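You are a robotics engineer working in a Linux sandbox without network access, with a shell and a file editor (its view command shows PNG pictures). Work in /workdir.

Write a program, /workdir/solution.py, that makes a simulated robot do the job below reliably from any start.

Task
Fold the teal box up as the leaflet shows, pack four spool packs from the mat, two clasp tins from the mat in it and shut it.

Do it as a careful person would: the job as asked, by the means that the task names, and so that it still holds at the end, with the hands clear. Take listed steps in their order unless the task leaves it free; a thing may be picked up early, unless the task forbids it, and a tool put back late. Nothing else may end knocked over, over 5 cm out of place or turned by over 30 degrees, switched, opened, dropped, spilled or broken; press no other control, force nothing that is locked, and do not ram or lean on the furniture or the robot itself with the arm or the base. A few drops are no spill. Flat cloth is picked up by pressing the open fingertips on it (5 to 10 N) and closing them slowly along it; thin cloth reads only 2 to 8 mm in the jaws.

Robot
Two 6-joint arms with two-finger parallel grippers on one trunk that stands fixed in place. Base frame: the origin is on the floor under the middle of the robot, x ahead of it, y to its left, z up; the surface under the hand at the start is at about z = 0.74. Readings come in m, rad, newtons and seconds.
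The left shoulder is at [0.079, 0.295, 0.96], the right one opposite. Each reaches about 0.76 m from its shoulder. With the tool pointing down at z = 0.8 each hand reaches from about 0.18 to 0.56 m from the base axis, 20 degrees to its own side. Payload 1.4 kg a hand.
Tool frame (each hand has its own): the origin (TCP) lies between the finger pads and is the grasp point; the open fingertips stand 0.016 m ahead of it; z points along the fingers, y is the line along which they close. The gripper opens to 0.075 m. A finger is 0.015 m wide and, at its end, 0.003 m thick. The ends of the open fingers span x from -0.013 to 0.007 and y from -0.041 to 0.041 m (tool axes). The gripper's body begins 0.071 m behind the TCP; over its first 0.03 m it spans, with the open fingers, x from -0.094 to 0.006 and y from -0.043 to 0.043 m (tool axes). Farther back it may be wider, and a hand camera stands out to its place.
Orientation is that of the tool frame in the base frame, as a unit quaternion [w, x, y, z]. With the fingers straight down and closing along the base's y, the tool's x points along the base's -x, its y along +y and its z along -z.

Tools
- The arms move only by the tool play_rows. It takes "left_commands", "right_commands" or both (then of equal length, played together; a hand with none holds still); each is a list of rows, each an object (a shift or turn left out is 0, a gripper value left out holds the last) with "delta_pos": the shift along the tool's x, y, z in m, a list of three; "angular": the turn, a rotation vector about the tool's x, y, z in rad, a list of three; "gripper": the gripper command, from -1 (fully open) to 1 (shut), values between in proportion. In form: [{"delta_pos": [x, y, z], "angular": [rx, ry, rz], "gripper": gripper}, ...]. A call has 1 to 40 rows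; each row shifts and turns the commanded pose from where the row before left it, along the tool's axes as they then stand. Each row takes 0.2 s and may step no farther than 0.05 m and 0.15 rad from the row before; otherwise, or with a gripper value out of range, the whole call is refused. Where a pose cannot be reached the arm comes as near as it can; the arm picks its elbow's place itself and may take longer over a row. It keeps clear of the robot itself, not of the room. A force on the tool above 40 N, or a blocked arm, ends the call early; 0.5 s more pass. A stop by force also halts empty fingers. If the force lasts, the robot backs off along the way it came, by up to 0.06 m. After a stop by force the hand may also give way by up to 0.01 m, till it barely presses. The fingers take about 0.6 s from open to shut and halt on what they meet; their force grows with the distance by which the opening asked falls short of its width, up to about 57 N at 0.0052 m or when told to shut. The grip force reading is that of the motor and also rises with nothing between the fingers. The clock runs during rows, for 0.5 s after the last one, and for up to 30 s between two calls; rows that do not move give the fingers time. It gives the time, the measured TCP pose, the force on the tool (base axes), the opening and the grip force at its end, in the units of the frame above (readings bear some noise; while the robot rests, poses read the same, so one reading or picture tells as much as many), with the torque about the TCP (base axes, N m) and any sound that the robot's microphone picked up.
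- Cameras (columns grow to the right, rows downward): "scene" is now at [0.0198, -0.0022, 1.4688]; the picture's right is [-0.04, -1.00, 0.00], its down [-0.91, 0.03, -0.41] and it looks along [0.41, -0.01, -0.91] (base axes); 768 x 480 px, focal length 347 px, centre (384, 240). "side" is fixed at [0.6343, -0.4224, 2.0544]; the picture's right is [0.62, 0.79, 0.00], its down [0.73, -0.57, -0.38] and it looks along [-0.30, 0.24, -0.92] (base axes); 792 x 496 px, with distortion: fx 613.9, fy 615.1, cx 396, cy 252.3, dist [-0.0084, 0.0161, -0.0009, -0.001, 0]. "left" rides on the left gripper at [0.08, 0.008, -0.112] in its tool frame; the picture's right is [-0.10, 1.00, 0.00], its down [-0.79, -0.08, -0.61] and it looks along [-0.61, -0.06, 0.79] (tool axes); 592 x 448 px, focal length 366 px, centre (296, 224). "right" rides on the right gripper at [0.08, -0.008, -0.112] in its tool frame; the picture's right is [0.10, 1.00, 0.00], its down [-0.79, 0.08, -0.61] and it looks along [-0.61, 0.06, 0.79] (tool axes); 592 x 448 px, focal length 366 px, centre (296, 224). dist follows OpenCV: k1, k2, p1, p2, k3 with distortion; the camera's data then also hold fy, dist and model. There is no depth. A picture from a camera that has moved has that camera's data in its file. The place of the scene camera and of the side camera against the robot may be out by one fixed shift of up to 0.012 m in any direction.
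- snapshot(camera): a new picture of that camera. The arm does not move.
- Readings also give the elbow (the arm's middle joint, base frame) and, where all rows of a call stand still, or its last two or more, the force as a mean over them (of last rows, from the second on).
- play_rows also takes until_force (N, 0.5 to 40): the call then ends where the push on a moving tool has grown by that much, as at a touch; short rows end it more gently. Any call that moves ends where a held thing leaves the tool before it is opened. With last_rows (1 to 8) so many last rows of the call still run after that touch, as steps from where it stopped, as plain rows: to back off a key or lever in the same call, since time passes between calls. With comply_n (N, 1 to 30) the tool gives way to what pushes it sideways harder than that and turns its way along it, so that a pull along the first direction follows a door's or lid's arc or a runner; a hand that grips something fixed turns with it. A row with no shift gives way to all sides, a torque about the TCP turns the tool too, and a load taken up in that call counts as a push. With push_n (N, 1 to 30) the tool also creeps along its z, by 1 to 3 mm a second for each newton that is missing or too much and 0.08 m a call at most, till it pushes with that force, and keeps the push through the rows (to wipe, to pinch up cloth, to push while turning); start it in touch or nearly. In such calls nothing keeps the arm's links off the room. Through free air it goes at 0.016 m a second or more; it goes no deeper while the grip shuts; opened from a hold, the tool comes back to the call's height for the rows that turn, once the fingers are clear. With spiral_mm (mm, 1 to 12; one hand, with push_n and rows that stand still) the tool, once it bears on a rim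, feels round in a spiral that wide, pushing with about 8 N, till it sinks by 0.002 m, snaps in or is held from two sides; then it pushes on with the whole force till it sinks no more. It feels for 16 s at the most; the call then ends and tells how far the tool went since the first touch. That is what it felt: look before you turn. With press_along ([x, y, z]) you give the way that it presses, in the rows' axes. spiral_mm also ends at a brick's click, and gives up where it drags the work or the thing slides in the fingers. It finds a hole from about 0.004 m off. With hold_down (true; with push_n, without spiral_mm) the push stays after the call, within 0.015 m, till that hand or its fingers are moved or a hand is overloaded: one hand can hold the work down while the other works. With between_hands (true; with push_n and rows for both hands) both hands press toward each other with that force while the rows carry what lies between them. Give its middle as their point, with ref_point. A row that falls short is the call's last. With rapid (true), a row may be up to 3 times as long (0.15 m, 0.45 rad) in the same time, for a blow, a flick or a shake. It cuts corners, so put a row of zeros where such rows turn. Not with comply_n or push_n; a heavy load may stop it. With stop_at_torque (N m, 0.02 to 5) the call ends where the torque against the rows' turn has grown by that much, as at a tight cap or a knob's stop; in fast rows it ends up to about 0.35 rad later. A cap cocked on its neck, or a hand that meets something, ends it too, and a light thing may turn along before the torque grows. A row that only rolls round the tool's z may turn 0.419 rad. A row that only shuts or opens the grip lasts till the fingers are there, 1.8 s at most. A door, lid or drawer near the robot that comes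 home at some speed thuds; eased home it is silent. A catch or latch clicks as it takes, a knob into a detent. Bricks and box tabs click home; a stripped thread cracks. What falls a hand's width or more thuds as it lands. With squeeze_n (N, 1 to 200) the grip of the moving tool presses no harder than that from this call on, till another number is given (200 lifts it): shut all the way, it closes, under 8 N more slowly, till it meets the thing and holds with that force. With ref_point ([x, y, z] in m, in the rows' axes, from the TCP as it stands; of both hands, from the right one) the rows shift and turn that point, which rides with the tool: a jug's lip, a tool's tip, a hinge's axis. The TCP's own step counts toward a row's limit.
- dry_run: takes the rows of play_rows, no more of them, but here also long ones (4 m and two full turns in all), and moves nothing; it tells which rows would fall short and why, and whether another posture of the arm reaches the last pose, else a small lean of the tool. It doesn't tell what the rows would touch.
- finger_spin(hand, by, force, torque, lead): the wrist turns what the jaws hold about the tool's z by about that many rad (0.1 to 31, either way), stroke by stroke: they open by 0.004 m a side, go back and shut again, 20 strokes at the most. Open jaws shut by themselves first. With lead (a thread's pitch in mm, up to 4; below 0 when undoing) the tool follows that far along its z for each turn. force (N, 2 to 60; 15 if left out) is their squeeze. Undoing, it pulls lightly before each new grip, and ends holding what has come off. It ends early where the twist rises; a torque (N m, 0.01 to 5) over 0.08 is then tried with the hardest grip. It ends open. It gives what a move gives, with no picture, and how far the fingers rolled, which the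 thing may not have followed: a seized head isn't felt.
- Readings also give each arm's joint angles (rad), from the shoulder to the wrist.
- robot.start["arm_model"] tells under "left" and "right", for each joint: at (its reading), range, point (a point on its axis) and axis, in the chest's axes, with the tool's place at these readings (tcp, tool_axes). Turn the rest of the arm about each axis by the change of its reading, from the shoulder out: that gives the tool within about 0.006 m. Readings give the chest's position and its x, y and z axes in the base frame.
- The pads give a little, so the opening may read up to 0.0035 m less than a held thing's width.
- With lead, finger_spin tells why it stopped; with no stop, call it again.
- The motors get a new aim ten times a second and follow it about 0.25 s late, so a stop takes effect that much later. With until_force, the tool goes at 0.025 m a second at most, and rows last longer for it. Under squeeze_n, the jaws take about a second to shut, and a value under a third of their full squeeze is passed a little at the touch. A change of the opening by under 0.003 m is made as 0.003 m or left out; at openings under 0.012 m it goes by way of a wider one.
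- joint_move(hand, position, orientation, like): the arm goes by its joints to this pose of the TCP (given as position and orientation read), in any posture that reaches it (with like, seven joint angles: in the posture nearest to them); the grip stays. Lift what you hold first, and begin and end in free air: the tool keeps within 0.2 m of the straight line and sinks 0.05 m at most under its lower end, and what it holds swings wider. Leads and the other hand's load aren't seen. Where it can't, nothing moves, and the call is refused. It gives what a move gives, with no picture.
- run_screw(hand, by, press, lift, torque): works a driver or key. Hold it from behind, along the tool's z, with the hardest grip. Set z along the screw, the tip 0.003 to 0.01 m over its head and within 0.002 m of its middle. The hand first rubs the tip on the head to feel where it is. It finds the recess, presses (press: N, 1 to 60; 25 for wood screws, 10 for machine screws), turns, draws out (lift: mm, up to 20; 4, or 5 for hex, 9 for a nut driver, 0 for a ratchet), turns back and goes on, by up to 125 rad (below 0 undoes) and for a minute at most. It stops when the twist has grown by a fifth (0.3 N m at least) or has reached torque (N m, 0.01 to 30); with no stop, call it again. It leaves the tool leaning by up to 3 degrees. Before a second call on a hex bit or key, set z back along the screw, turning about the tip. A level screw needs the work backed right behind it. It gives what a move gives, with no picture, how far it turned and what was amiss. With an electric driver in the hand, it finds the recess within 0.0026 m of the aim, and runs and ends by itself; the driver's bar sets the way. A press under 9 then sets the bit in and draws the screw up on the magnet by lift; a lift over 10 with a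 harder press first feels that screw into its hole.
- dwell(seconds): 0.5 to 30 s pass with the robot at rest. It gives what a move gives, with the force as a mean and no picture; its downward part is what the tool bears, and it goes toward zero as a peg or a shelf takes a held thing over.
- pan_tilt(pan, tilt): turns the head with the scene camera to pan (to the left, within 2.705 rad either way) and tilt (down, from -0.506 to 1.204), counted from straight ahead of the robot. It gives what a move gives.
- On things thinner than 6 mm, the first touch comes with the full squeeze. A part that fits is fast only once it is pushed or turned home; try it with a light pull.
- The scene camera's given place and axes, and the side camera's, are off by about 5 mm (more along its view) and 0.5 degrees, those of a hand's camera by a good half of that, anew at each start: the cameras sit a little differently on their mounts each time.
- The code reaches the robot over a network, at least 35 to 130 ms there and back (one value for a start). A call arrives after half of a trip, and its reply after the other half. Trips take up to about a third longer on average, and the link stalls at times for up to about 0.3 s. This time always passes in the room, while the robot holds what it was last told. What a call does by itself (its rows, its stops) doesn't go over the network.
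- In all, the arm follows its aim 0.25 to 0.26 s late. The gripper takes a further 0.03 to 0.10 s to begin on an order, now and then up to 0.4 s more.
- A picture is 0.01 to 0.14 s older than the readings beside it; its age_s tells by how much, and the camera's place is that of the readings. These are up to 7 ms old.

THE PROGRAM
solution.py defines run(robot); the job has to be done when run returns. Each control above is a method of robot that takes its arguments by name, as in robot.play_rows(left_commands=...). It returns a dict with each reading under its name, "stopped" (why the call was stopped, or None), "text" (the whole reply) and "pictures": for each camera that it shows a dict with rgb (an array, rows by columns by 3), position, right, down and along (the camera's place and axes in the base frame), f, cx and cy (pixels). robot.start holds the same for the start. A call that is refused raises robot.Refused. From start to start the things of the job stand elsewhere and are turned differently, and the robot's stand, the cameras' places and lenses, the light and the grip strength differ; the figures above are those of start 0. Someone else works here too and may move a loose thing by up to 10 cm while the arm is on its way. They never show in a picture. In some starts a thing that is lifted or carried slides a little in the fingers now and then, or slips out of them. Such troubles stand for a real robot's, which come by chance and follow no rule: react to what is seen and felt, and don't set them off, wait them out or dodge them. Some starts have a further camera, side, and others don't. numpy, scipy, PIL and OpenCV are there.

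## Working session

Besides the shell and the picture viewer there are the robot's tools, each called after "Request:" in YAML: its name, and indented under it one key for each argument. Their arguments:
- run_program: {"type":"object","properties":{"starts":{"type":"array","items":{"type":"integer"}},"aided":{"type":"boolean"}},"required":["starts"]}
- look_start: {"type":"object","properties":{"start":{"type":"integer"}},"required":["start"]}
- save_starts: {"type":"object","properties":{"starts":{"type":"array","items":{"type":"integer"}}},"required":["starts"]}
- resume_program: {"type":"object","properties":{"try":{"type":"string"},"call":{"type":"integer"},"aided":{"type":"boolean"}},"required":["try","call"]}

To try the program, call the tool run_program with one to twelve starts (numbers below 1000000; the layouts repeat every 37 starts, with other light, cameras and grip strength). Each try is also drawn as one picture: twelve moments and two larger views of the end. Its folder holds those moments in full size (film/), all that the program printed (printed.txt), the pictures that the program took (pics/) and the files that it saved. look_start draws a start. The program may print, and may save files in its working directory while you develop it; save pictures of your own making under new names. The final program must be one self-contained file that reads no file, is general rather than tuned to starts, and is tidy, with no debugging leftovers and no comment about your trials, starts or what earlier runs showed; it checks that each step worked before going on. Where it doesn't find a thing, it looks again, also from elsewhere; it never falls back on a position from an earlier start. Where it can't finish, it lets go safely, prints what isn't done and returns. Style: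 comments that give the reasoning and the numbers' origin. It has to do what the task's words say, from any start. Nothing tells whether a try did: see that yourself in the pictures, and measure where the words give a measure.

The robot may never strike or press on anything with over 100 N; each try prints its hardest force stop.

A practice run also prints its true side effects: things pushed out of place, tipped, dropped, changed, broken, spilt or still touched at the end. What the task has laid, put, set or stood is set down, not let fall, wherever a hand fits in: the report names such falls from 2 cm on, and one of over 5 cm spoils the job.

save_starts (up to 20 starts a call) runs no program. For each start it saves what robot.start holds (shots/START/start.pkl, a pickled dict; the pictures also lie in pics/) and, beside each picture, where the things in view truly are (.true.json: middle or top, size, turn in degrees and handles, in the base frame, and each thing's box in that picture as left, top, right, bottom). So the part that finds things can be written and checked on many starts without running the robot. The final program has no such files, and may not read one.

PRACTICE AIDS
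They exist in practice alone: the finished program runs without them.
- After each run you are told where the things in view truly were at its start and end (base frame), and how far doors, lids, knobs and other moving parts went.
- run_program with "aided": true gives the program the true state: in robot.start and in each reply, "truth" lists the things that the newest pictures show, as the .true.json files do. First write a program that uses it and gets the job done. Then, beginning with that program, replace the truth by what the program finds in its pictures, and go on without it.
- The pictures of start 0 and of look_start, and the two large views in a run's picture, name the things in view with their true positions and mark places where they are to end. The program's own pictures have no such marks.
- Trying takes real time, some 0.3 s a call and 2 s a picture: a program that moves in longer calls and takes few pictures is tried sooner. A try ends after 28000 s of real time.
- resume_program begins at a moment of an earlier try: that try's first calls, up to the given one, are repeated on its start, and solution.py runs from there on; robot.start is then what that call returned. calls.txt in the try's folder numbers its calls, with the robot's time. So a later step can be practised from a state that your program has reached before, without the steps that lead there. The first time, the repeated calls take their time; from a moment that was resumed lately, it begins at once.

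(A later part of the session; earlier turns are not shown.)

View /workdir/view/b.png

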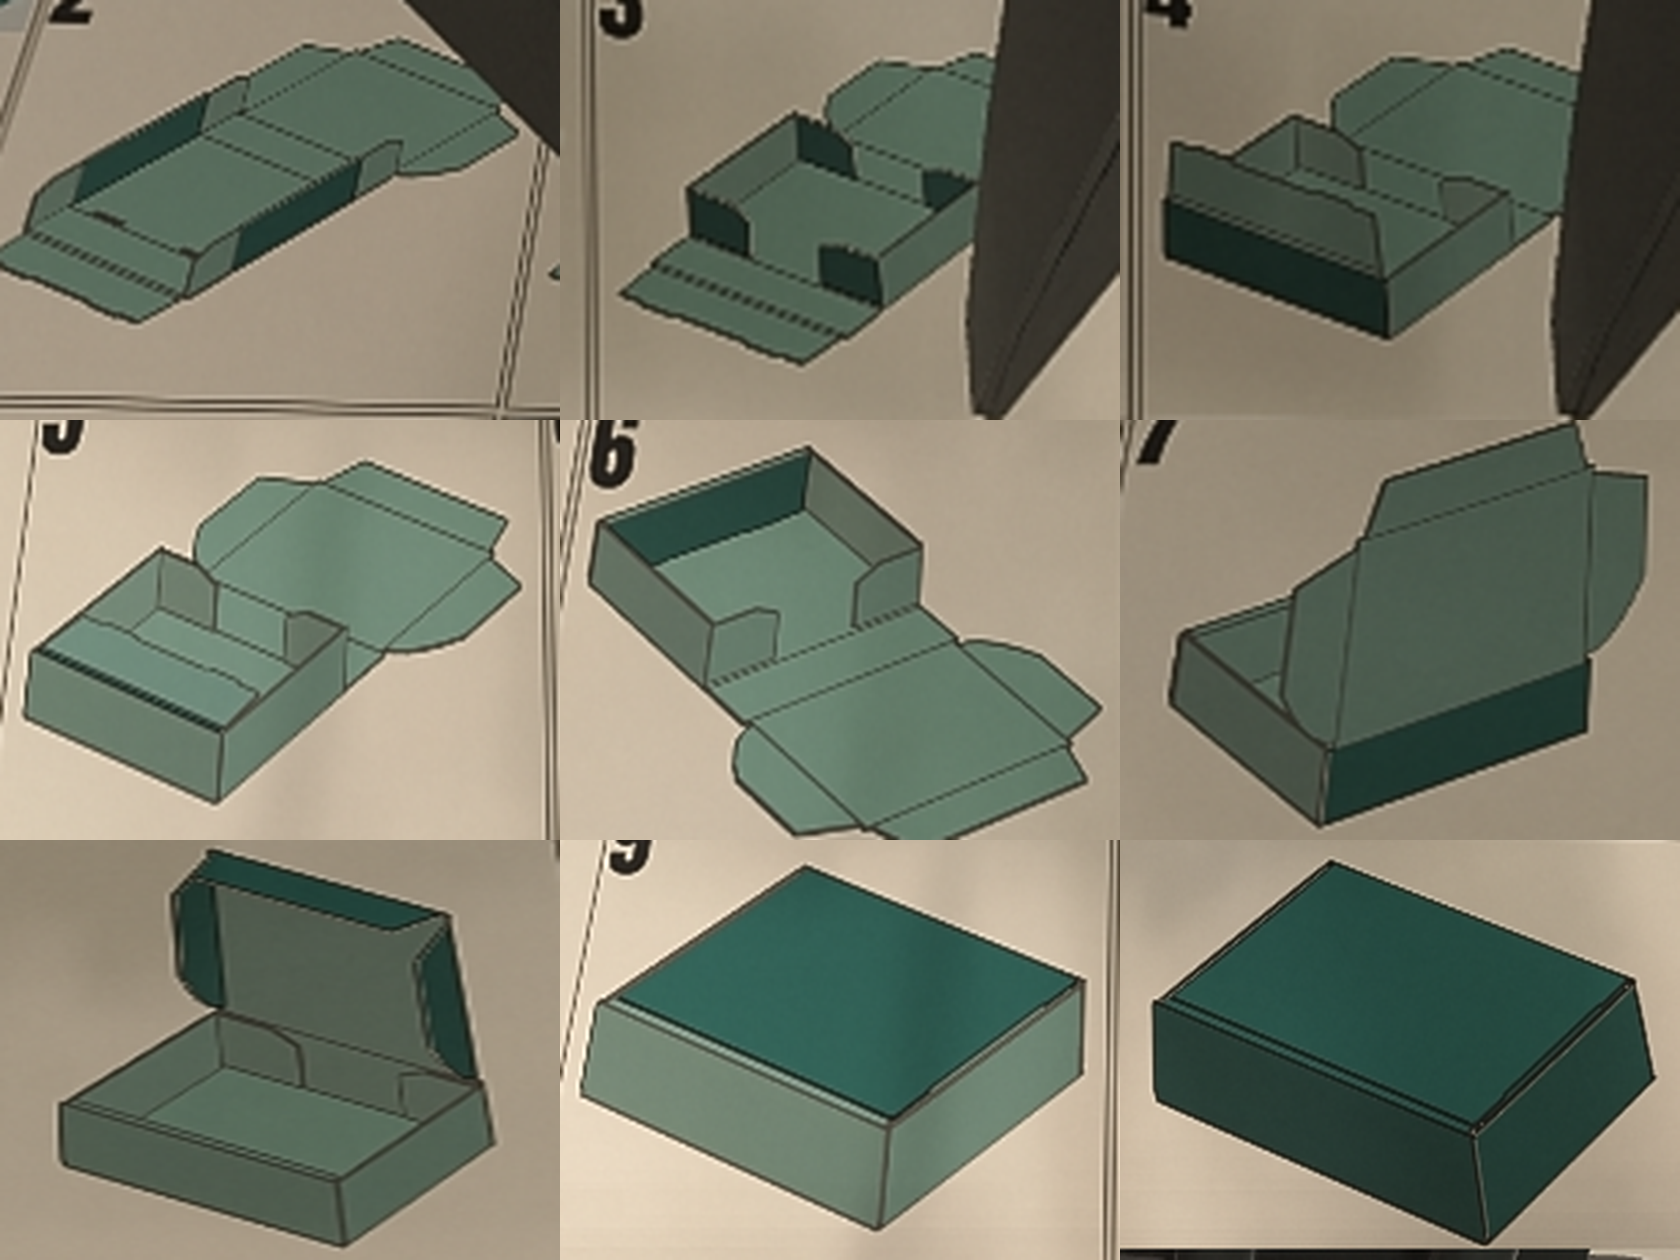

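```bash
cd /workdir; cat > dev/geo.py <<'E'
import json,glob,numpy as np
from collections import defaultdict
np.set_printoptions(precision=4,suppress=True)
acc=defaultdict(lambda: defaultdict(list))
for s in range(37):
    th={}
    for f in glob.glob(f'shots/{s}/pics/*.true.json'):
        for t in json.load(open(f))['things']:
            if t['name'].startswith('teal') or t['name']=='mat': th[t['name']]=t
    c=np.array(th['teal box']['centre']); d=np.array(th['teal box inner wall']['centre'])-c if 'teal box inner wall' in th else None
    if d is None: continue
    a=np.arctan2(d[1],d[0])-np.pi/2
    R=np.array([[np.cos(a),np.sin(a),0],[-np.sin(a),np.cos(a),0],[0,0,1]])
    for n,t in th.items():
        for k in ('centre','pivot','top'):
            if k in t: acc[n][k].append(R@(np.array(t[k])-c))
        if 'handles' in t: acc[n]['handle'].append(R@(np.array(t['handles'][0])-c))
        if 'axis' in t: acc[n]['axis'].append(R@np.array(t['axis']))
for n in acc:
    print(n,{k:(np.mean(v,0).round(4).tolist(),len(v)) for k,v in acc[n].items()})
E
python3 dev/geo.py
cat > dev/rect.py <<'E'
import json,numpy as np,cv2,sys
def proj(c,P):
    d=P-np.array(c['position']); x=d@np.array(c['right']); y=d@np.array(c['down']); z=d@np.array(c['along'])
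    x=x/z;y=y/z
    if 'dist' in c:
        k1,k2,p1,p2,k3=c['dist']; r2=x*x+y*y; f=1+k1*r2+k2*r2*r2+k3*r2**3
        x,y=x*f+2*p1*x*y+p2*(r2+2*x*x), y*f+p1*(r2+2*y*y)+2*p2*x*y
    return np.stack([c['cx']+c['f']*x,c['cy']+c.get('fy',c['f'])*y],-1)
def rect(f,cx,cy,yaw,res=0.0005,ur=(-0.18,0.18),vr=(-0.38,0.22),z=0.743):
    c=json.load(open(f+'.json')); im=cv2.imread(f+'.png')
    v=np.arange(vr[1],vr[0],-res); u=np.arange(ur[1],ur[0],-res)
    V,U=np.meshgrid(v,u); a=np.radians(yaw)
    P=np.stack([cx+U*np.cos(a)-V*np.sin(a),cy+U*np.sin(a)+V*np.cos(a),np.full(U.shape,z)],-1)
    m=(proj(c,P)-0.5).astype(np.float32)
    return cv2.remap(im,m[...,0],m[...,1],cv2.INTER_CUBIC)
if __name__=='__main__':
    o=rect('runs/003_start0/pics/004_side',0.339,-0.163,-22.3,res=0.0004)
    cv2.imwrite('view/a.png',o)
E
python3 dev/rect.py
```

```text
teal box {'centre': ([0.0, 0.0, 0.0], 33)}
teal box inside {'top': ([0.0, -0.0017, 0.002], 33)}
teal box front wall {'centre': ([-0.0, 0.1132, 0.0], 33), 'pivot': ([0.0, 0.0866, 0.0], 33), 'axis': ([0.9994, 0.0002, 0.0], 33)}
teal box right side {'centre': ([-0.1231, 0.0, 0.0], 33), 'pivot': ([-0.0966, -0.0, 0.0], 33), 'axis': ([-0.0002, 0.9994, 0.0], 33)}
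teal box right front ear {'centre': ([-0.1231, 0.1124, 0.0], 33), 'pivot': ([-0.1238, 0.0831, 0.0], 33), 'handle': ([-0.1188, 0.1352, 0.0], 33), 'axis': ([0.9994, 0.0002, 0.0], 33)}
teal box wall top {'centre': ([-0.0, 0.1431, 0.0], 33), 'pivot': ([-0.0, 0.1396, 0.0], 33), 'axis': ([0.9994, 0.0002, 0.0], 33)}
teal box inner wall {'centre': ([0.0, 0.1725, 0.0], 33), 'pivot': ([-0.0, 0.1463, 0.0], 33), 'handle': ([-0.0, 0.1907, 0.0], 33), 'axis': ([0.9994, 0.0002, 0.0], 33)}
mat {'centre': ([0.0081, 0.3325, 0.001], 17)}
teal box back wall {'centre': ([-0.0001, -0.1133, 0.0], 22), 'pivot': ([0.0, -0.0867, 0.0], 22), 'axis': ([-1.0002, -0.0003, 0.0], 22)}
teal box right back ear {'centre': ([-0.1229, -0.1127, 0.0], 27), 'pivot': ([-0.1238, -0.0832, 0.0], 27), 'handle': ([-0.1188, -0.1353, 0.0], 27), 'axis': ([-0.9996, -0.0004, 0.0], 27)}
teal box left front ear {'centre': ([0.123, 0.1124, 0.0], 15), 'pivot': ([0.1236, 0.0833, 0.0], 15), 'handle': ([0.1125, 0.1351, 0.0], 15), 'axis': ([0.9984, 0.0004, 0.0], 15)}
teal box left side {'centre': ([0.1229, -0.0003, 0.0], 10), 'pivot': ([0.0965, -0.0002, 0.0], 10), 'axis': ([-0.0014, -0.9981, 0.0], 10)}
teal box right lid wing {'centre': ([-0.1122, -0.2247, 0.0], 8), 'pivot': ([-0.0918, -0.2215, 0.0], 8), 'handle': ([-0.1288, -0.2372, 0.0], 8), 'axis': ([-0.0011, 1.0013, 0.0], 8)}
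```

View /workdir/view/a.png

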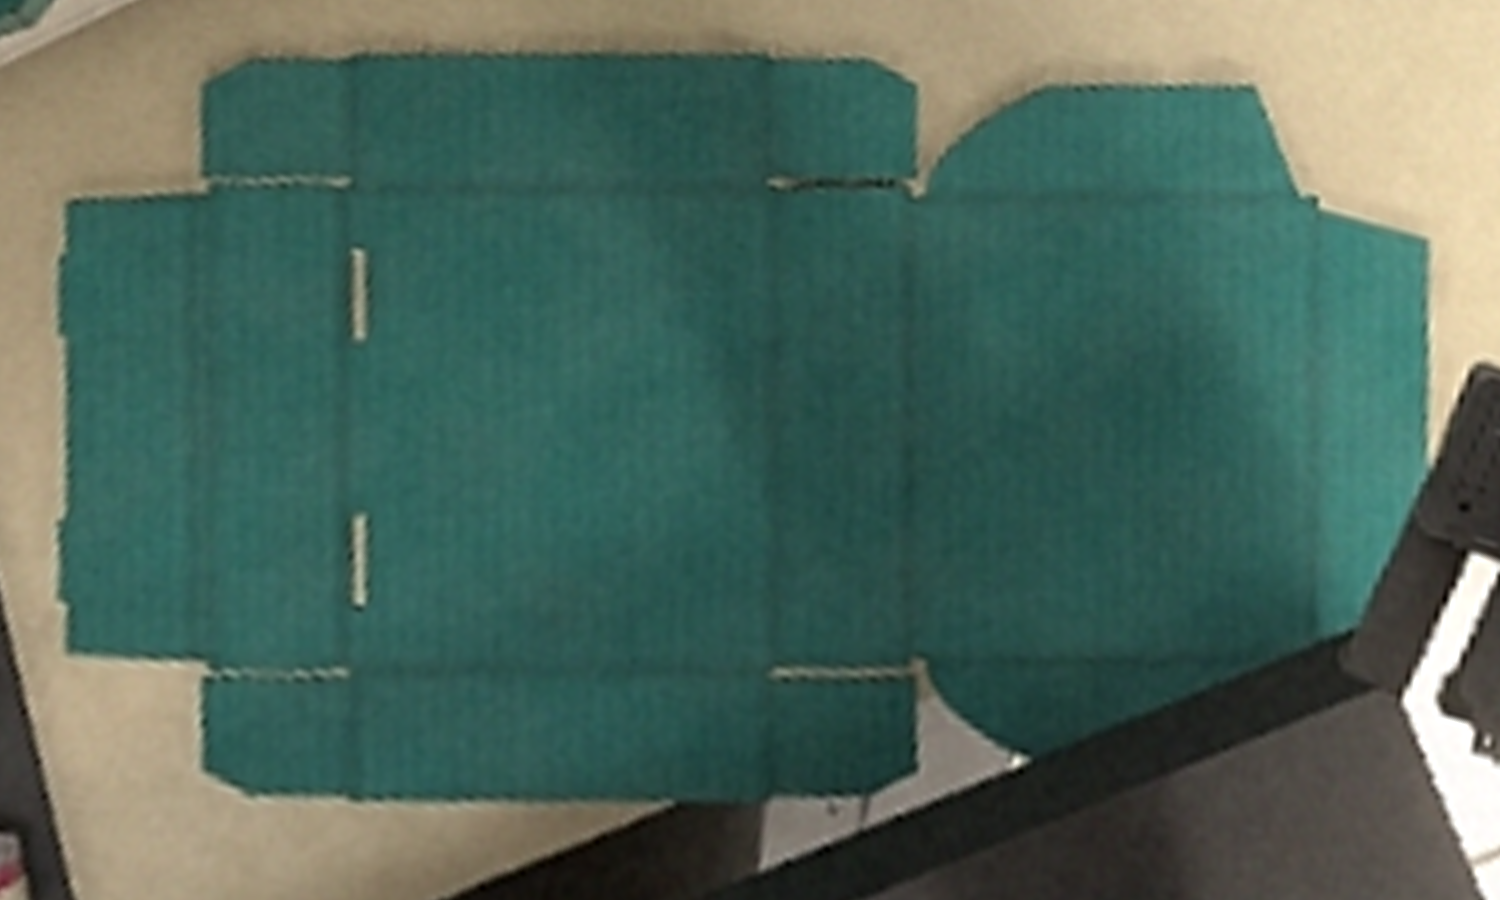

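```bash
cd /workdir; cat > dev/k0.py <<'E'
import numpy as np, cv2, pickle, time
from scipy.spatial.transform import Rotation as Rot
D=np.radians
def quat_R(q): return Rot.from_quat([q[1], q[2], q[3], q[0]]).as_matrix()
def Rx(a): c,s=np.cos(a),np.sin(a); return np.array([[1,0,0],[0,c,-s],[0,s,c]])
def Ry(a): c,s=np.cos(a),np.sin(a); return np.array([[c,0,s],[0,1,0],[-s,0,c]])
def Rz(a): c,s=np.cos(a),np.sin(a); return np.array([[c,-s,0],[s,c,0],[0,0,1]])
def rotvec(R): return Rot.from_matrix(R).as_rotvec()
def expm(v): return Rot.from_rotvec(v).as_matrix()
DOWN = np.array([[-1.,0,0],[0,1,0],[0,0,-1]])
BASE={'left':np.array([0.06,0.3,0.96]),'right':np.array([0.06,-0.3,0.96])}
TOOL0=np.array([[0,0,1.],[0,1,0],[-1,0,0]])
QLO=np.array([-2.58,-1.535,0.035-np.pi/2,-1.535,-1.535,-2.059]); QHI=np.array([2.58,2.059,3.054-np.pi/2,1.535,1.535,2.059])
def fk(h,q,full=False):
    R1=Rz(q[0]); p2=BASE[h]+R1@[0.02,0,0]; R2=R1@Ry(q[1]); p3=p2+R2@[0,0,0.264]
    R3=R2@Ry(q[2]); p4=p3+R3@[0.245,0,0.06]; R4=R3@Ry(q[3]); p5=p4+R4@[0.074,0,0]
    R5=R4@Rz(q[4]); R6=R5@Rx(q[5]); p=p5+R6@[0.1663,0,-0.044]
    if full: return p,R6@TOOL0,np.array([BASE[h],p2,p3,p4,p5,p5]),np.array([R1[:,2],R1[:,1],R1[:,1],R1[:,1],R4[:,2],R5[:,0]])
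    return p,R6@TOOL0
def jac(h,q):
    p,R,P,A=fk(h,q,True); return np.vstack([np.cross(A,p-P).T,A.T])
L2=np.hypot(0.245,0.06); A2=np.arctan2(0.06,0.245)
def ik(h,p,R):
    w=p-R@[0.044,0,0.1663]-BASE[h]; q1=np.arctan2(w[1],w[0]); M=Rz(-q1)@R@TOOL0.T
    z=M[:,0]; q5=np.arcsin(np.clip(z[1],-1,1)); pitch=np.arctan2(-z[2],z[0])
    if pitch<-np.pi/2: pitch+=2*np.pi
    N=Rz(-q5)@Ry(-pitch)@M; q6=np.arctan2(N[2,1],N[1,1])
    r=np.hypot(w[0],w[1])-0.02-0.074*np.cos(pitch); zz=w[2]+0.074*np.sin(pitch); d=np.hypot(r,zz)
    c=(0.264**2+d*d-L2*L2)/(2*0.264*d)
    if abs(c)>1: return None
    q2=np.arctan2(r,zz)-np.arccos(c)
    er,ez=r-0.264*np.sin(q2),zz-0.264*np.cos(q2); f=np.arctan2(-ez,er)+A2
    return np.array([q1,q2,f-q2,pitch-f,q5,q6])
def qread(h,r):
    a=r[h+'_joint angles']; s=1 if h=='right' else -1
    return np.array([s*a[0],a[1],a[3]-np.pi/2,a[4],-s*(a[5]-np.pi/2),s*a[6]])
E
cat > dev/t0.py <<'E'
exec(open('dev/k0.py').read())
np.set_printoptions(precision=4,suppress=True)
for s in range(6):
    st=pickle.load(open(f'shots/{s}/start.pkl','rb'))
    for h in('left','right'):
        q=qread(h,st); p,R=fk(h,q); print(p-st[h+'_position'],rotvec(R.T@quat_R(st[h+'_orientation'])), ik(h,p,R)-q)
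E
python3 dev/t0.py
cat > dev/e2.py <<'E'
def run(robot):
    np.set_printoptions(precision=4,suppress=True)
    rng=np.random.default_rng(1); H=('left','right')
    last=robot.start; log=[]
    q={h:qread(h,last) for h in H}
    cmd={h:(np.array(last[h+'_position']),quat_R(last[h+'_orientation'])) for h in H}
    def go(qt,n):
        nonlocal last
        a={}
        for h in H:
            rows=[]
            for i in range(n):
                p,R=fk(h,q[h]+(qt[h]-q[h])*(i+1)/n); p0,R0=cmd[h]
                rows.append({'delta_pos':(R0.T@(p-p0)).tolist(),'angular':rotvec(R0.T@R).tolist()}); cmd[h]=(p,R)
            a[h+'_commands']=rows; q[h]=qt[h]
        last=robot.play_rows(**a)
        if last['stopped'] or any('reach' in k for k in last): print(last['text'])
        log.append((dict(q),{k:v for k,v in last.items() if k!='pictures'}))
    for k in range(40):
        qt={}
        for h in H:
            while True:
                p=np.array([rng.uniform(.3,.48),rng.uniform(.17,.35)*(1 if h=='left' else -1),rng.uniform(.85,.95)])
                R=Rz(rng.uniform(-.6,.6))@Ry(rng.uniform(-.7,.1))@Rx(rng.uniform(-.3,.3))@DOWN
                t=ik(h,p,R)
                if t is not None and (t>QLO+.1).all() and (t<QHI-.1).all() and t[2]>-0.9: break
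            qt[h]=t
        go(qt,14); go(qt,3)
    pickle.dump(log,open('log.pkl','wb'))
E
cat dev/k0.py dev/e2.py > solution.py
```

```text
[-0.0001  0.0003 -0.0001] [0.0014 0.0001 0.0001] [ 0. -0.  0.  0.  0.  0.]
[ 0.      0.0001 -0.0001] [-0.0007 -0.0016 -0.001 ] [ 0. -0.  0. -0. -0.  0.]
[-0.0003  0.0001 -0.0001] [ 0.0009 -0.0025  0.0001] [ 0.  0. -0.  0. -0.  0.]
[-0.      0.0003  0.0002] [ 0.0009 -0.0002  0.0001] [ 0.  0. -0.  0.  0.  0.]
[-0.0002  0.0005 -0.0001] [ 0.     -0.0002 -0.    ] [ 0. -0. -0.  0.  0.  0.]
[-0.0003 -0.0001 -0.0005] [-0.002  -0.0015 -0.0001] [ 0.  0.  0.  0.  0. -0.]
[-0.0004  0.0003  0.0002] [0.0024 0.0001 0.0001] [ 0.  0. -0.  0. -0.  0.]
[ 0.0003  0.0001 -0.0003] [-0.0012  0.0007 -0.001 ] [ 0.  0. -0.  0. -0.  0.]
[-0.0004  0.0003  0.0002] [-0.     -0.001   0.0019] [ 0.  0. -0.  0. -0.  0.]
[-0.0001  0.0003 -0.0006] [-0.0017 -0.0002 -0.0009] [ 0. -0. -0.  0.  0.  0.]
[-0.0004 -0.0002 -0.0002] [-0.0017 -0.0003  0.0001] [-0. -0.  0.  0. -0. -0.]
[ 0.0002 -0.0002  0.0002] [-0.0004 -0.001  -0.001 ] [ 0.  0. -0. -0.  0.  0.]
```

Request:
run_program:
  starts: [1,2]

```text
start 1: the program ran to its end; ended at 186 s after 80 calls; force stops 0; side effects: none; picture: runs/005_start1/film.png
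truly, at the start (base frame, m): teal box middle [0.434, -0.23, 0.741], turned -179.0 degrees; spool pack middle [0.458, 0.065, 0.759], turned -77.0 degrees; teal box inside top [0.434, -0.232, 0.743], turned -179.0 degrees; spool pack middle [0.359, 0.148, 0.759], turned -79.0 degrees; spool pack middle [0.447, 0.159, 0.759], turned -85.0 degrees; spool pack middle [0.371, 0.055, 0.759], turned -88.0 degrees; clasp tin middle [0.534, 0.169, 0.756], turned -83.0 degrees; clasp tin middle [0.545, 0.076, 0.756], turned -83.0 degrees; teal box right front ear middle [0.309, -0.119, 0.741], turned to -0.0 degrees (shut 90.0, open 0.0); teal box right side middle [0.311, -0.232, 0.741], turned to 0.0 degrees (shut 90.0, open 0.0); teal box front wall middle [0.432, -0.117, 0.741], turned to -0.0 degrees (shut 90.0, open 0.0); teal box wall top middle [0.432, -0.087, 0.741], turned to -0.0 degrees (shut 90.0, open 0.0); teal box inner wall middle [0.432, -0.057, 0.741], turned to -0.0 degrees (shut 90.0, open 0.0); teal box right back ear middle [0.312, -0.344, 0.741], turned to 0.0 degrees (shut 90.0, open 0.0); teal box back wall middle [0.435, -0.343, 0.741], turned to -0.0 degrees (shut 90.0, open 0.0); teal box left front ear middle [0.555, -0.116, 0.741], turned to -0.0 degrees (shut 90.0, open 0.0)
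truly, at the end (base frame, m): teal box middle [0.434, -0.23, 0.741], turned -179.0 degrees; spool pack middle [0.458, 0.065, 0.759], turned -77.0 degrees; teal box inside top [0.434, -0.232, 0.743], turned -179.0 degrees; spool pack middle [0.359, 0.148, 0.759], turned -79.0 degrees; spool pack middle [0.447, 0.159, 0.759], turned -85.0 degrees; spool pack middle [0.371, 0.055, 0.759], turned -88.0 degrees; clasp tin middle [0.534, 0.169, 0.756], turned -83.0 degrees; clasp tin middle [0.545, 0.076, 0.756], turned -83.0 degrees; teal box back wall middle [0.435, -0.343, 0.741], turned to -0.0 degrees (shut 90.0, open 0.0); teal box left side middle [0.557, -0.229, 0.741], turned to 0.0 degrees (shut 90.0, open 0.0); teal box front wall middle [0.432, -0.117, 0.741], turned to -0.0 degrees (shut 90.0, open 0.0); teal box left back ear middle [0.558, -0.341, 0.741], turned to 0.0 degrees (shut 90.0, open 0.0); teal box right side middle [0.311, -0.232, 0.741], turned to 0.0 degrees (shut 90.0, open 0.0); teal box wall top middle [0.432, -0.087, 0.741], turned to -0.0 degrees (shut 90.0, open 0.0); teal box left front ear middle [0.555, -0.116, 0.741], turned to -0.0 degrees (shut 90.0, open 0.0); teal box right back ear middle [0.312, -0.344, 0.741], turned to 0.0 degrees (shut 90.0, open 0.0)
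truly, parts that move: teal box right front ear turns from 90 (shut) to 0 (open) degrees: -0 at the start, -0 to -0 on the way, -0 at the end; teal box right side turns from 90 (shut) to 0 (open) degrees: 0 at the start, 0 to 0 on the way, 0 at the end; teal box front wall turns from 90 (shut) to 0 (open) degrees: -0 at the start, -0 to -0 on the way, -0 at the end; teal box wall top turns from 90 (shut) to 0 (open) degrees: -0 at the start, -0 to -0 on the way, -0 at the end; teal box inner wall turns from 90 (shut) to 0 (open) degrees: -0 at the start, -0 to -0 on the way, -0 at the end; teal box right back ear turns from 90 (shut) to 0 (open) degrees: 0 at the start, 0 to 0 on the way, 0 at the end; teal box back wall turns from 90 (shut) to 0 (open) degrees: -0 at the start, -0 to -0 on the way, -0 at the end; teal box left front ear turns from 90 (shut) to 0 (open) degrees: -0 at the start, -0 to -0 on the way, -0 at the end

start 2: the program ran to its end; ended at 183 s after 80 calls; force stops 0; side effects: none; picture: runs/005_start2/film.png
truly, at the start (base frame, m): teal box middle [0.476, -0.126, 0.741], turned -170.0 degrees; spool pack middle [0.499, 0.161, 0.759], turned -94.0 degrees; teal box inside top [0.476, -0.128, 0.743], turned -170.0 degrees; spool pack middle [0.412, 0.176, 0.759], turned -105.0 degrees; spool pack middle [0.515, 0.253, 0.759], turned -102.0 degrees; spool pack middle [0.429, 0.268, 0.759], turned -96.0 degrees; clasp tin middle [0.586, 0.145, 0.756], turned -100.0 degrees; clasp tin middle [0.602, 0.238, 0.756], turned -100.0 degrees; teal box right front ear middle [0.336, -0.036, 0.741], turned to -0.0 degrees (shut 90.0, open 0.0); teal box right side middle [0.355, -0.147, 0.741], turned to 0.0 degrees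 (shut 90.0, open 0.0); teal box front wall middle [0.457, -0.014, 0.741], turned to -0.0 degrees (shut 90.0, open 0.0); teal box wall top middle [0.452, 0.015, 0.741], turned to -0.0 degrees (shut 90.0, open 0.0); teal box inner wall middle [0.446, 0.044, 0.741], turned to -0.0 degrees (shut 90.0, open 0.0); mat middle [0.507, 0.207, 0.742], turned -100.0 degrees; teal box right back ear middle [0.374, -0.258, 0.741], turned to 0.0 degrees (shut 90.0, open 0.0); teal box back wall middle [0.496, -0.238, 0.741], turned to -0.0 degrees (shut 90.0, open 0.0)
truly, at the end (base frame, m): teal box middle [0.476, -0.126, 0.741], turned -170.0 degrees; spool pack middle [0.499, 0.161, 0.759], turned -94.0 degrees; teal box inside top [0.476, -0.128, 0.743], turned -170.0 degrees; spool pack middle [0.412, 0.176, 0.759], turned -105.0 degrees; spool pack middle [0.515, 0.253, 0.759], turned -102.0 degrees; spool pack middle [0.429, 0.268, 0.759], turned -96.0 degrees; clasp tin middle [0.586, 0.145, 0.756], turned -100.0 degrees; clasp tin middle [0.602, 0.238, 0.756], turned -100.0 degrees; teal box back wall middle [0.496, -0.238, 0.741], turned to -0.0 degrees (shut 90.0, open 0.0); teal box right back ear middle [0.374, -0.258, 0.741], turned to 0.0 degrees (shut 90.0, open 0.0); teal box lid middle [0.514, -0.344, 0.741], turned to 0.0 degrees (shut 90.0, open 0.0); teal box right lid wing middle [0.404, -0.367, 0.741], turned to 0.0 degrees (shut 90.0, open 0.0); teal box right side middle [0.355, -0.147, 0.741], turned to 0.0 degrees (shut 90.0, open 0.0); teal box left back ear middle [0.617, -0.216, 0.741], turned to 0.0 degrees (shut 90.0, open 0.0); teal box left lid wing middle [0.626, -0.328, 0.741], turned to 0.0 degrees (shut 90.0, open 0.0); mat middle [0.507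, 0.207, 0.742], turned -100.0 degrees
truly, parts that move: teal box right front ear turns from 90 (shut) to 0 (open) degrees: -0 at the start, -0 to -0 on the way, -0 at the end; teal box right side turns from 90 (shut) to 0 (open) degrees: 0 at the start, 0 to 0 on the way, 0 at the end; teal box front wall turns from 90 (shut) to 0 (open) degrees: -0 at the start, -0 to -0 on the way, -0 at the end; teal box wall top turns from 90 (shut) to 0 (open) degrees: -0 at the start, -0 to -0 on the way, -0 at the end; teal box inner wall turns from 90 (shut) to 0 (open) degrees: -0 at the start, -0 to -0 on the way, -0 at the end; teal box right back ear turns from 90 (shut) to 0 (open) degrees: 0 at the start, 0 to 0 on the way, 0 at the end; teal box back wall turns from 90 (shut) to 0 (open) degrees: -0 at the start, -0 to -0 on the way, -0 at the end; teal box lid turns from 90 (shut) to 0 (open) degrees: 0 at the start, 0 to 0 on the way, 0 at the end
```

```bash
cd /workdir; cat > dev/t1.py <<'E'
exec(open('dev/k0.py').read())
np.set_printoptions(precision=4,suppress=True,linewidth=200)
for s in (1,2):
    log=pickle.load(open(f'runs/005_start{s}/log.pkl','rb'))
    for h in('left','right'):
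        Q=np.array([l[0][h] for l in log]); M=np.array([qread(h,l[1]) for l in log])
        T=np.array([jac(h,M[i]).T@np.r_[l[1][h+'_wrist_force'],l[1][h+'_wrist_torque']] for i,l in enumerate(log)])
        E=Q-M
        dq=np.diff(Q[1::2],axis=0); Ee=E[3::2]; E0=E[2::2]; Tt=T[3::2]
        print(s,h)
        for j in range(6):
            m=np.abs(dq[:,j])>0.08
            pos=m&(dq[:,j]>0); neg=m&(dq[:,j]<0)
            A=np.c_[Ee[:,j],np.ones(len(Ee))]; k=np.linalg.lstsq(A,Tt[:,j],rcond=None)[0]
            print(j,'pos %.4f+-%.4f neg %.4f+-%.4f | settle %.4f | kp %.1f off %.3f res %.3f'%(Ee[pos,j].mean(),Ee[pos,j].std(),Ee[neg,j].mean(),Ee[neg,j].std(),np.abs(Ee-E0)[:,j].mean(),k[0],k[1],(A@k-Tt[:,j]).std()))
E
python3 dev/t1.py; python3 -c "import matplotlib; print(matplotlib.__version__)"; pip list 2>/dev/null
```

```text
1 left
0 pos 0.0083+-0.0024 neg -0.0085+-0.0020 | settle 0.0005 | kp -42.7 off 0.121 res 0.367
1 pos 0.0236+-0.0045 neg -0.0196+-0.0049 | settle 0.0009 | kp 25.8 off 0.262 res 0.630
2 pos 0.0145+-0.0022 neg -0.0257+-0.0036 | settle 0.0020 | kp -115.3 off -0.448 res 0.713
3 pos 0.0180+-0.0024 neg -0.0201+-0.0034 | settle 0.0053 | kp 39.4 off 0.172 res 1.377
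4 pos 0.0188+-0.0026 neg -0.0224+-0.0034 | settle 0.0044 | kp 1.1 off 0.042 res 0.218
5 pos 0.0132+-0.0027 neg -0.0125+-0.0029 | settle 0.0069 | kp -10.1 off 0.018 res 0.152
1 right
0 pos 0.0106+-0.0013 neg -0.0082+-0.0019 | settle 0.0006 | kp -40.2 off 0.046 res 0.413
1 pos 0.0217+-0.0042 neg -0.0246+-0.0052 | settle 0.0009 | kp 25.8 off 0.199 res 0.688
2 pos 0.0195+-0.0040 neg -0.0191+-0.0042 | settle 0.0013 | kp -126.9 off 0.400 res 0.773
3 pos 0.0178+-0.0036 neg -0.0249+-0.0042 | settle 0.0053 | kp 55.9 off 0.283 res 1.247
4 pos 0.0214+-0.0025 neg -0.0216+-0.0022 | settle 0.0034 | kp -0.3 off -0.016 res 0.266
5 pos 0.0182+-0.0027 neg -0.0144+-0.0018 | settle 0.0054 | kp -6.0 off 0.022 res 0.133
2 left
0 pos 0.0077+-0.0028 neg -0.0092+-0.0031 | settle 0.0005 | kp -40.1 off -0.027 res 0.364
1 pos 0.0238+-0.0053 neg -0.0150+-0.0063 | settle 0.0008 | kp 22.4 off 0.249 res 0.680
2 pos 0.0133+-0.0039 neg -0.0250+-0.0045 | settle 0.0015 | kp -115.5 off -0.476 res 0.805
3 pos 0.0196+-0.0041 neg -0.0246+-0.0046 | settle 0.0054 | kp 32.4 off 0.248 res 1.349
4 pos 0.0201+-0.0030 neg -0.0189+-0.0016 | settle 0.0042 | kp 0.1 off -0.028 res 0.226
5 pos 0.0135+-0.0032 neg -0.0166+-0.0024 | settle 0.0078 | kp -10.8 off -0.017 res 0.124
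2 right
0 pos 0.0090+-0.0011 neg -0.0075+-0.0018 | settle 0.0004 | kp -34.8 off -0.010 res 0.411
1 pos 0.0235+-0.0061 neg -0.0227+-0.0050 | settle 0.0010 | kp 24.9 off 0.195 res 0.673
2 pos 0.0165+-0.0044 neg -0.0222+-0.0068 | settle 0.0015 | kp -125.3 off 0.030 res 0.841
3 pos 0.0205+-0.0041 neg -0.0223+-0.0041 | settle 0.0067 | kp 55.9 off 0.148 res 1.319
4 pos 0.0173+-0.0019 neg -0.0158+-0.0023 | settle 0.0038 | kp -1.3 off -0.020 res 0.228
5 pos 0.0153+-0.0029 neg -0.0094+-0.0029 | settle 0.0053 | kp -6.3 off 0.037 res 0.133Traceback (most recent call last):
  File "<string>", line 1, in <module>
    import matplotlib; print(matplotlib.__version__)
    ^^^^^^^^^^^^^^^^^
ModuleNotFoundError: No module named 'matplotlib'
```

```bash
cd /workdir; cat > dev/t1.py <<'E'
exec(open('dev/k0.py').read())
np.set_printoptions(precision=3,suppress=True,linewidth=200)
for s in (1,2):
    log=pickle.load(open(f'runs/005_start{s}/log.pkl','rb'))[1::2]
    for h in('left','right'):
        Q=np.array([l[0][h] for l in log]); M=np.array([qread(h,l[1]) for l in log]); E=Q-M
        F=np.array([l[1][h+'_wrist_force'] for l in log]); T=np.array([l[1][h+'_wrist_torque'] for l in log])
        for lam in (0,0.01,0.03,0.1,0.3,1):
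            A=[];B=[]
            for m,e in zip(M,E):
                J=jac(h,m); W=np.diag([1,1,1,lam,lam,lam]); P=W@np.linalg.pinv(J.T@W)
                if lam>0: P=W@np.linalg.solve(W@J@J.T@W+1e-3*np.eye(6),W@J)
                A.append(np.c_[P[:3]*e,P[:3]])
            A=np.vstack(A); k=np.linalg.lstsq(A,F.ravel(),rcond=None)[0]
            print(s,h,lam,k,(A@k-F.ravel()).std())
        B=np.vstack([np.c_[np.linalg.inv(jac(h,m).T)[3:]*e,np.linalg.inv(jac(h,m).T)[3:]] for m,e in zip(M,E)]); k=np.linalg.lstsq(B,T.ravel(),rcond=None)[0]
        print('T',k,(B@k-T.ravel()).std(),T.std())
E
python3 dev/t1.py
```

```text
1 left 0 [ -63.15   -19.797 -183.34    -8.387    1.356   -3.114    0.198   -0.582    0.238   -1.148   -1.043    3.494] 1.6369341140070424
1 left 0.01 [ -62.263  -23.248 -174.564   -9.196   -0.959  -21.455    0.012   -0.454   -0.018   -0.91    -1.048    2.847] 1.6255148663126529
1 left 0.03 [ -58.346  -37.389 -123.413  -14.85     0.313  -10.393    0.678    0.753   -0.483    0.836    0.605   -1.414] 1.4209026105747047
1 left 0.1 [-55.815 -47.046 -54.703 -10.395  -6.698  -5.775   0.528   0.699   0.363   0.625   0.682  -0.352] 0.835980150425731
1 left 0.3 [-55.166 -45.846 -40.742  -7.111  -5.759  -4.818  -1.558   0.673   0.475   0.573  -0.093   1.701] 0.7674074583242775
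1 left 1 [-55.007 -45.367 -39.066  -6.465  -5.6    -4.69   -1.601   0.67    0.486   0.567  -0.112   1.724] 0.7716797513377347
T [ 1.502  0.457 -0.287 -4.19  -3.989 -5.087 -0.041 -0.006 -0.108 -0.089 -0.025 -0.009] 0.03713505749778882 0.10217577447168624
1 right 0 [ -55.401  -19.444 -201.348    2.464   10.158  -10.511    0.366    0.787   -0.172    1.086   -0.72     0.755] 1.7371778230534876
1 right 0.01 [ -54.792  -22.563 -191.857    1.707    8.613  -24.812    0.19     0.918   -0.181    1.255   -0.856    1.536] 1.700175102641239
1 right 0.03 [ -56.64   -36.462 -139.087   -5.86     8.099  -14.852   -0.635    1.406    0.33     1.713   -0.526    1.595] 1.5122257891634003
1 right 0.1 [-50.608 -51.256 -58.476  -9.566  -8.805  -5.925  -1.563  -0.109   0.148  -0.094  -0.495   1.785] 1.0142982266157663
1 right 0.3 [-49.207 -48.593 -40.941  -5.297  -1.649  -5.027  -2.057  -0.299  -0.149  -0.275  -0.626   2.107] 1.0433690003168778
1 right 1 [-49.06  -47.956 -38.628  -4.626  -1.138  -5.418  -1.06   -0.206  -0.078  -0.181  -0.383   1.107] 1.081658258331923
T [ 3.795 -0.89   0.434 -4.147 -4.406 -4.868 -0.074 -0.056 -0.125 -0.079 -0.034  0.001] 0.037738006914376857 0.11410007181807069
2 left 0 [ -52.186  -21.162 -183.487   -7.424    2.588  -63.581    0.13    -0.336   -0.046   -0.977   -1.165    3.238] 1.6767977057858605
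2 left 0.01 [ -50.564  -24.645 -174.245   -7.304    0.142  -59.913   -0.028   -0.187   -0.263   -0.716   -1.16     2.481] 1.6607920494088382
2 left 0.03 [ -47.494  -37.139 -124.315   -8.405   -0.502  -24.266    0.723    0.766   -0.517    0.643    0.286   -1.646] 1.4821153325787098
2 left 0.1 [-39.643 -45.189 -59.966  -3.696   4.133 -12.873   1.369   0.061  -0.335  -0.222   0.319  -1.571] 1.0786383414222753
2 left 0.3 [-38.578 -43.86  -46.001  -2.257   4.63  -11.604   0.391   0.038  -0.344  -0.237  -0.031  -0.509] 1.0620976868481313
2 left 1 [-38.929 -43.386 -44.3    -1.951   4.128 -11.413   0.034   0.087  -0.296  -0.186  -0.13   -0.164] 1.069951112222779
T [ 2.086 -0.066 -0.449 -3.417 -4.1   -5.637 -0.041 -0.044 -0.191 -0.132 -0.023 -0.019] 0.039098507519532796 0.10968274958057696
2 right 0 [ -44.309  -24.161 -211.838   -4.885   14.228   -2.246   -0.009    0.196    0.046    0.158   -0.116    0.603] 1.687315275612773
2 right 0.01 [ -43.718  -27.319 -202.166   -5.775   11.588  -27.881   -0.13     0.246    0.019    0.22    -0.157    1.083] 1.6489917519334358
2 right 0.03 [ -45.063  -40.253 -145.462  -12.089    8.209  -18.85    -0.482    0.521    0.092    0.518    0.144    0.867] 1.4612219823672237
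2 right 0.1 [-38.73  -50.834 -57.45   -8.973 -23.05   -4.749  -1.118  -0.2    -0.18   -0.295  -0.436   1.226] 1.1993517562853684
2 right 0.3 [-39.107 -48.154 -37.858  -3.848 -16.197  -3.501  -1.744  -0.017  -0.094  -0.099  -0.637   1.693] 1.444502827004753
2 right 1 [-39.527 -47.63  -35.183  -3.16  -16.324  -4.051  -0.864   0.133   0.048   0.051  -0.424   0.808] 1.5096361256530169
T [ 3.526 -1.019  0.003 -4.05  -5.136 -4.766 -0.078  0.001 -0.239 -0.209 -0.029  0.013] 0.03150878178531169 0.1038901329396696
```

```bash
cd /workdir; cat > dev/e3.py <<'E'
def run(robot):
    np.set_printoptions(precision=4,suppress=True)
    rng=np.random.default_rng(2); H=('left','right')
    last=robot.start; log=[]
    q={h:qread(h,last) for h in H}
    cmd={h:(np.array(last[h+'_position']),quat_R(last[h+'_orientation'])) for h in H}
    def go(qt,n,g=-1):
        nonlocal last
        a={}
        for h in qt:
            rows=[]
            for i in range(n):
                p,R=fk(h,q[h]+(qt[h]-q[h])*min(1,(i+1)/(n-2))); p0,R0=cmd[h]
                rows.append({'delta_pos':(R0.T@(p-p0)).tolist(),'angular':rotvec(R0.T@R).tolist(),'gripper':g}); cmd[h]=(p,R)
            a[h+'_commands']=rows; q[h]=qt[h]
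        last=robot.play_rows(**a)
        if last['stopped'] or any('reach' in k for k in last): print(last['text'])
    def snap(c):
        r=robot.snapshot(camera=c); log.append((c,dict(q),r))
    park={'left':np.array([0.6,0.1,0,1.4,0,0]),'right':np.array([-0.7,0.1,0,1.4,0,0])}
    go(park,20); robot.pan_tilt(pan=-0.35,tilt=1.0); snap('scene')
    box=[t for t in robot.start['truth'] if t['name']=='teal box'][0]; c=np.array(box['centre'])
    for h in ('right','left'):
        for k in range(22):
            while True:
                tg=c+[rng.uniform(-.08,.08),rng.uniform(-.15,.15),0]
                az=np.arctan2(*(tg-BASE[h])[[1,0]])
                R=Rz(az+rng.uniform(-.3,.3))@Ry(rng.uniform(-.8,.3))@Rx(rng.uniform(-.5,.5))@DOWN@Rz(rng.uniform(-1.7,1.7))
                p=tg-R@([0.08,0,-0.112]+np.array([-0.35,0,0.93])*rng.uniform(.25,.36))
                t=ik(h,p,R)
                if t is not None and (t>QLO+.1).all() and (t<QHI-.1).all() and t[2]>-1.1 and .83<p[2]<1.0 and .25<p[0]<.5 and R[2,0]>-.3: break
            go({h:t},34,g=(-1 if k%3 else (1 if k%2 else 0))); snap(h)
        go({h:park[h]},34)
    pickle.dump(log,open('log.pkl','wb'))
E
cat dev/k0.py dev/e3.py > solution.py
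```

```text
(no output)
```

Request:
run_program:
  starts: [9]
  aided: true

```text
start 9: the program ran to its end; ended at 351 s after 93 calls; force stops 0; side effects: none; picture: runs/006_start9/film.png
truly, at the start (base frame, m): teal box middle [0.397, -0.143, 0.741], turned -173.0 degrees; spool pack middle [0.456, 0.171, 0.759], turned -85.0 degrees; teal box inside top [0.397, -0.145, 0.743], turned -173.0 degrees; spool pack middle [0.368, 0.173, 0.759], turned -96.0 degrees; spool pack middle [0.371, 0.267, 0.759], turned -87.0 degrees; spool pack middle [0.459, 0.265, 0.759], turned -93.0 degrees; clasp tin middle [0.544, 0.169, 0.756], turned -91.0 degrees; clasp tin middle [0.547, 0.263, 0.756], turned -91.0 degrees; teal box right front ear middle [0.262, -0.046, 0.741], turned to -0.0 degrees (shut 90.0, open 0.0); teal box wall top middle [0.38, -0.001, 0.741], turned to -0.0 degrees (shut 90.0, open 0.0); teal box front wall middle [0.384, -0.03, 0.741], turned to -0.0 degrees (shut 90.0, open 0.0); teal box inner wall middle [0.377, 0.028, 0.741], turned to -0.0 degrees (shut 90.0, open 0.0); teal box right side middle [0.275, -0.157, 0.741], turned to 0.0 degrees (shut 90.0, open 0.0); mat middle [0.457, 0.218, 0.742], turned -91.0 degrees; teal box right back ear middle [0.288, -0.269, 0.741], turned to 0.0 degrees (shut 90.0, open 0.0); teal box left front ear middle [0.506, -0.017, 0.741], turned to -0.0 degrees (shut 90.0, open 0.0)
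truly, at the end (base frame, m): teal box middle [0.397, -0.143, 0.741], turned -173.0 degrees; spool pack middle [0.456, 0.171, 0.759], turned -85.0 degrees; teal box inside top [0.397, -0.145, 0.743], turned -173.0 degrees; spool pack middle [0.368, 0.173, 0.759], turned -96.0 degrees; spool pack middle [0.371, 0.267, 0.759], turned -87.0 degrees; spool pack middle [0.459, 0.265, 0.759], turned -93.0 degrees; clasp tin middle [0.544, 0.169, 0.756], turned -91.0 degrees; clasp tin middle [0.547, 0.263, 0.756], turned -91.0 degrees; teal box right lid wing middle [0.311, -0.379, 0.741], turned to 0.0 degrees (shut 90.0, open 0.0); teal box lid flap middle [0.435, -0.466, 0.741], turned to 0.0 degrees (shut 90.0, open 0.0); teal box lid middle [0.423, -0.363, 0.741], turned to 0.0 degrees (shut 90.0, open 0.0); teal box right back ear middle [0.288, -0.269, 0.741], turned to 0.0 degrees (shut 90.0, open 0.0); mat middle [0.457, 0.218, 0.742], turned -91.0 degrees; teal box back wall middle [0.41, -0.255, 0.741], turned to -0.0 degrees (shut 90.0, open 0.0); teal box left lid wing middle [0.535, -0.353, 0.741], turned to 0.0 degrees (shut 90.0, open 0.0); teal box right side middle [0.275, -0.157, 0.741], turned to 0.0 degrees (shut 90.0, open 0.0)
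truly, parts that move: teal box right front ear turns from 90 (shut) to 0 (open) degrees: -0 at the start, -0 to -0 on the way, -0 at the end; teal box wall top turns from 90 (shut) to 0 (open) degrees: -0 at the start, -0 to -0 on the way, -0 at the end; teal box front wall turns from 90 (shut) to 0 (open) degrees: -0 at the start, -0 to -0 on the way, -0 at the end; teal box inner wall turns from 90 (shut) to 0 (open) degrees: -0 at the start, -0 to -0 on the way, -0 at the end; teal box right side turns from 90 (shut) to 0 (open) degrees: 0 at the start, 0 to 0 on the way, 0 at the end; teal box right back ear turns from 90 (shut) to 0 (open) degrees: 0 at the start, 0 to 0 on the way, 0 at the end; teal box left front ear turns from 90 (shut) to 0 (open) degrees: -0 at the start, -0 to -0 on the way, -0 at the end; teal box right lid wing turns from 90 (shut) to 0 (open) degrees: 0 at the start, 0 to 0 on the way, 0 at the end
```

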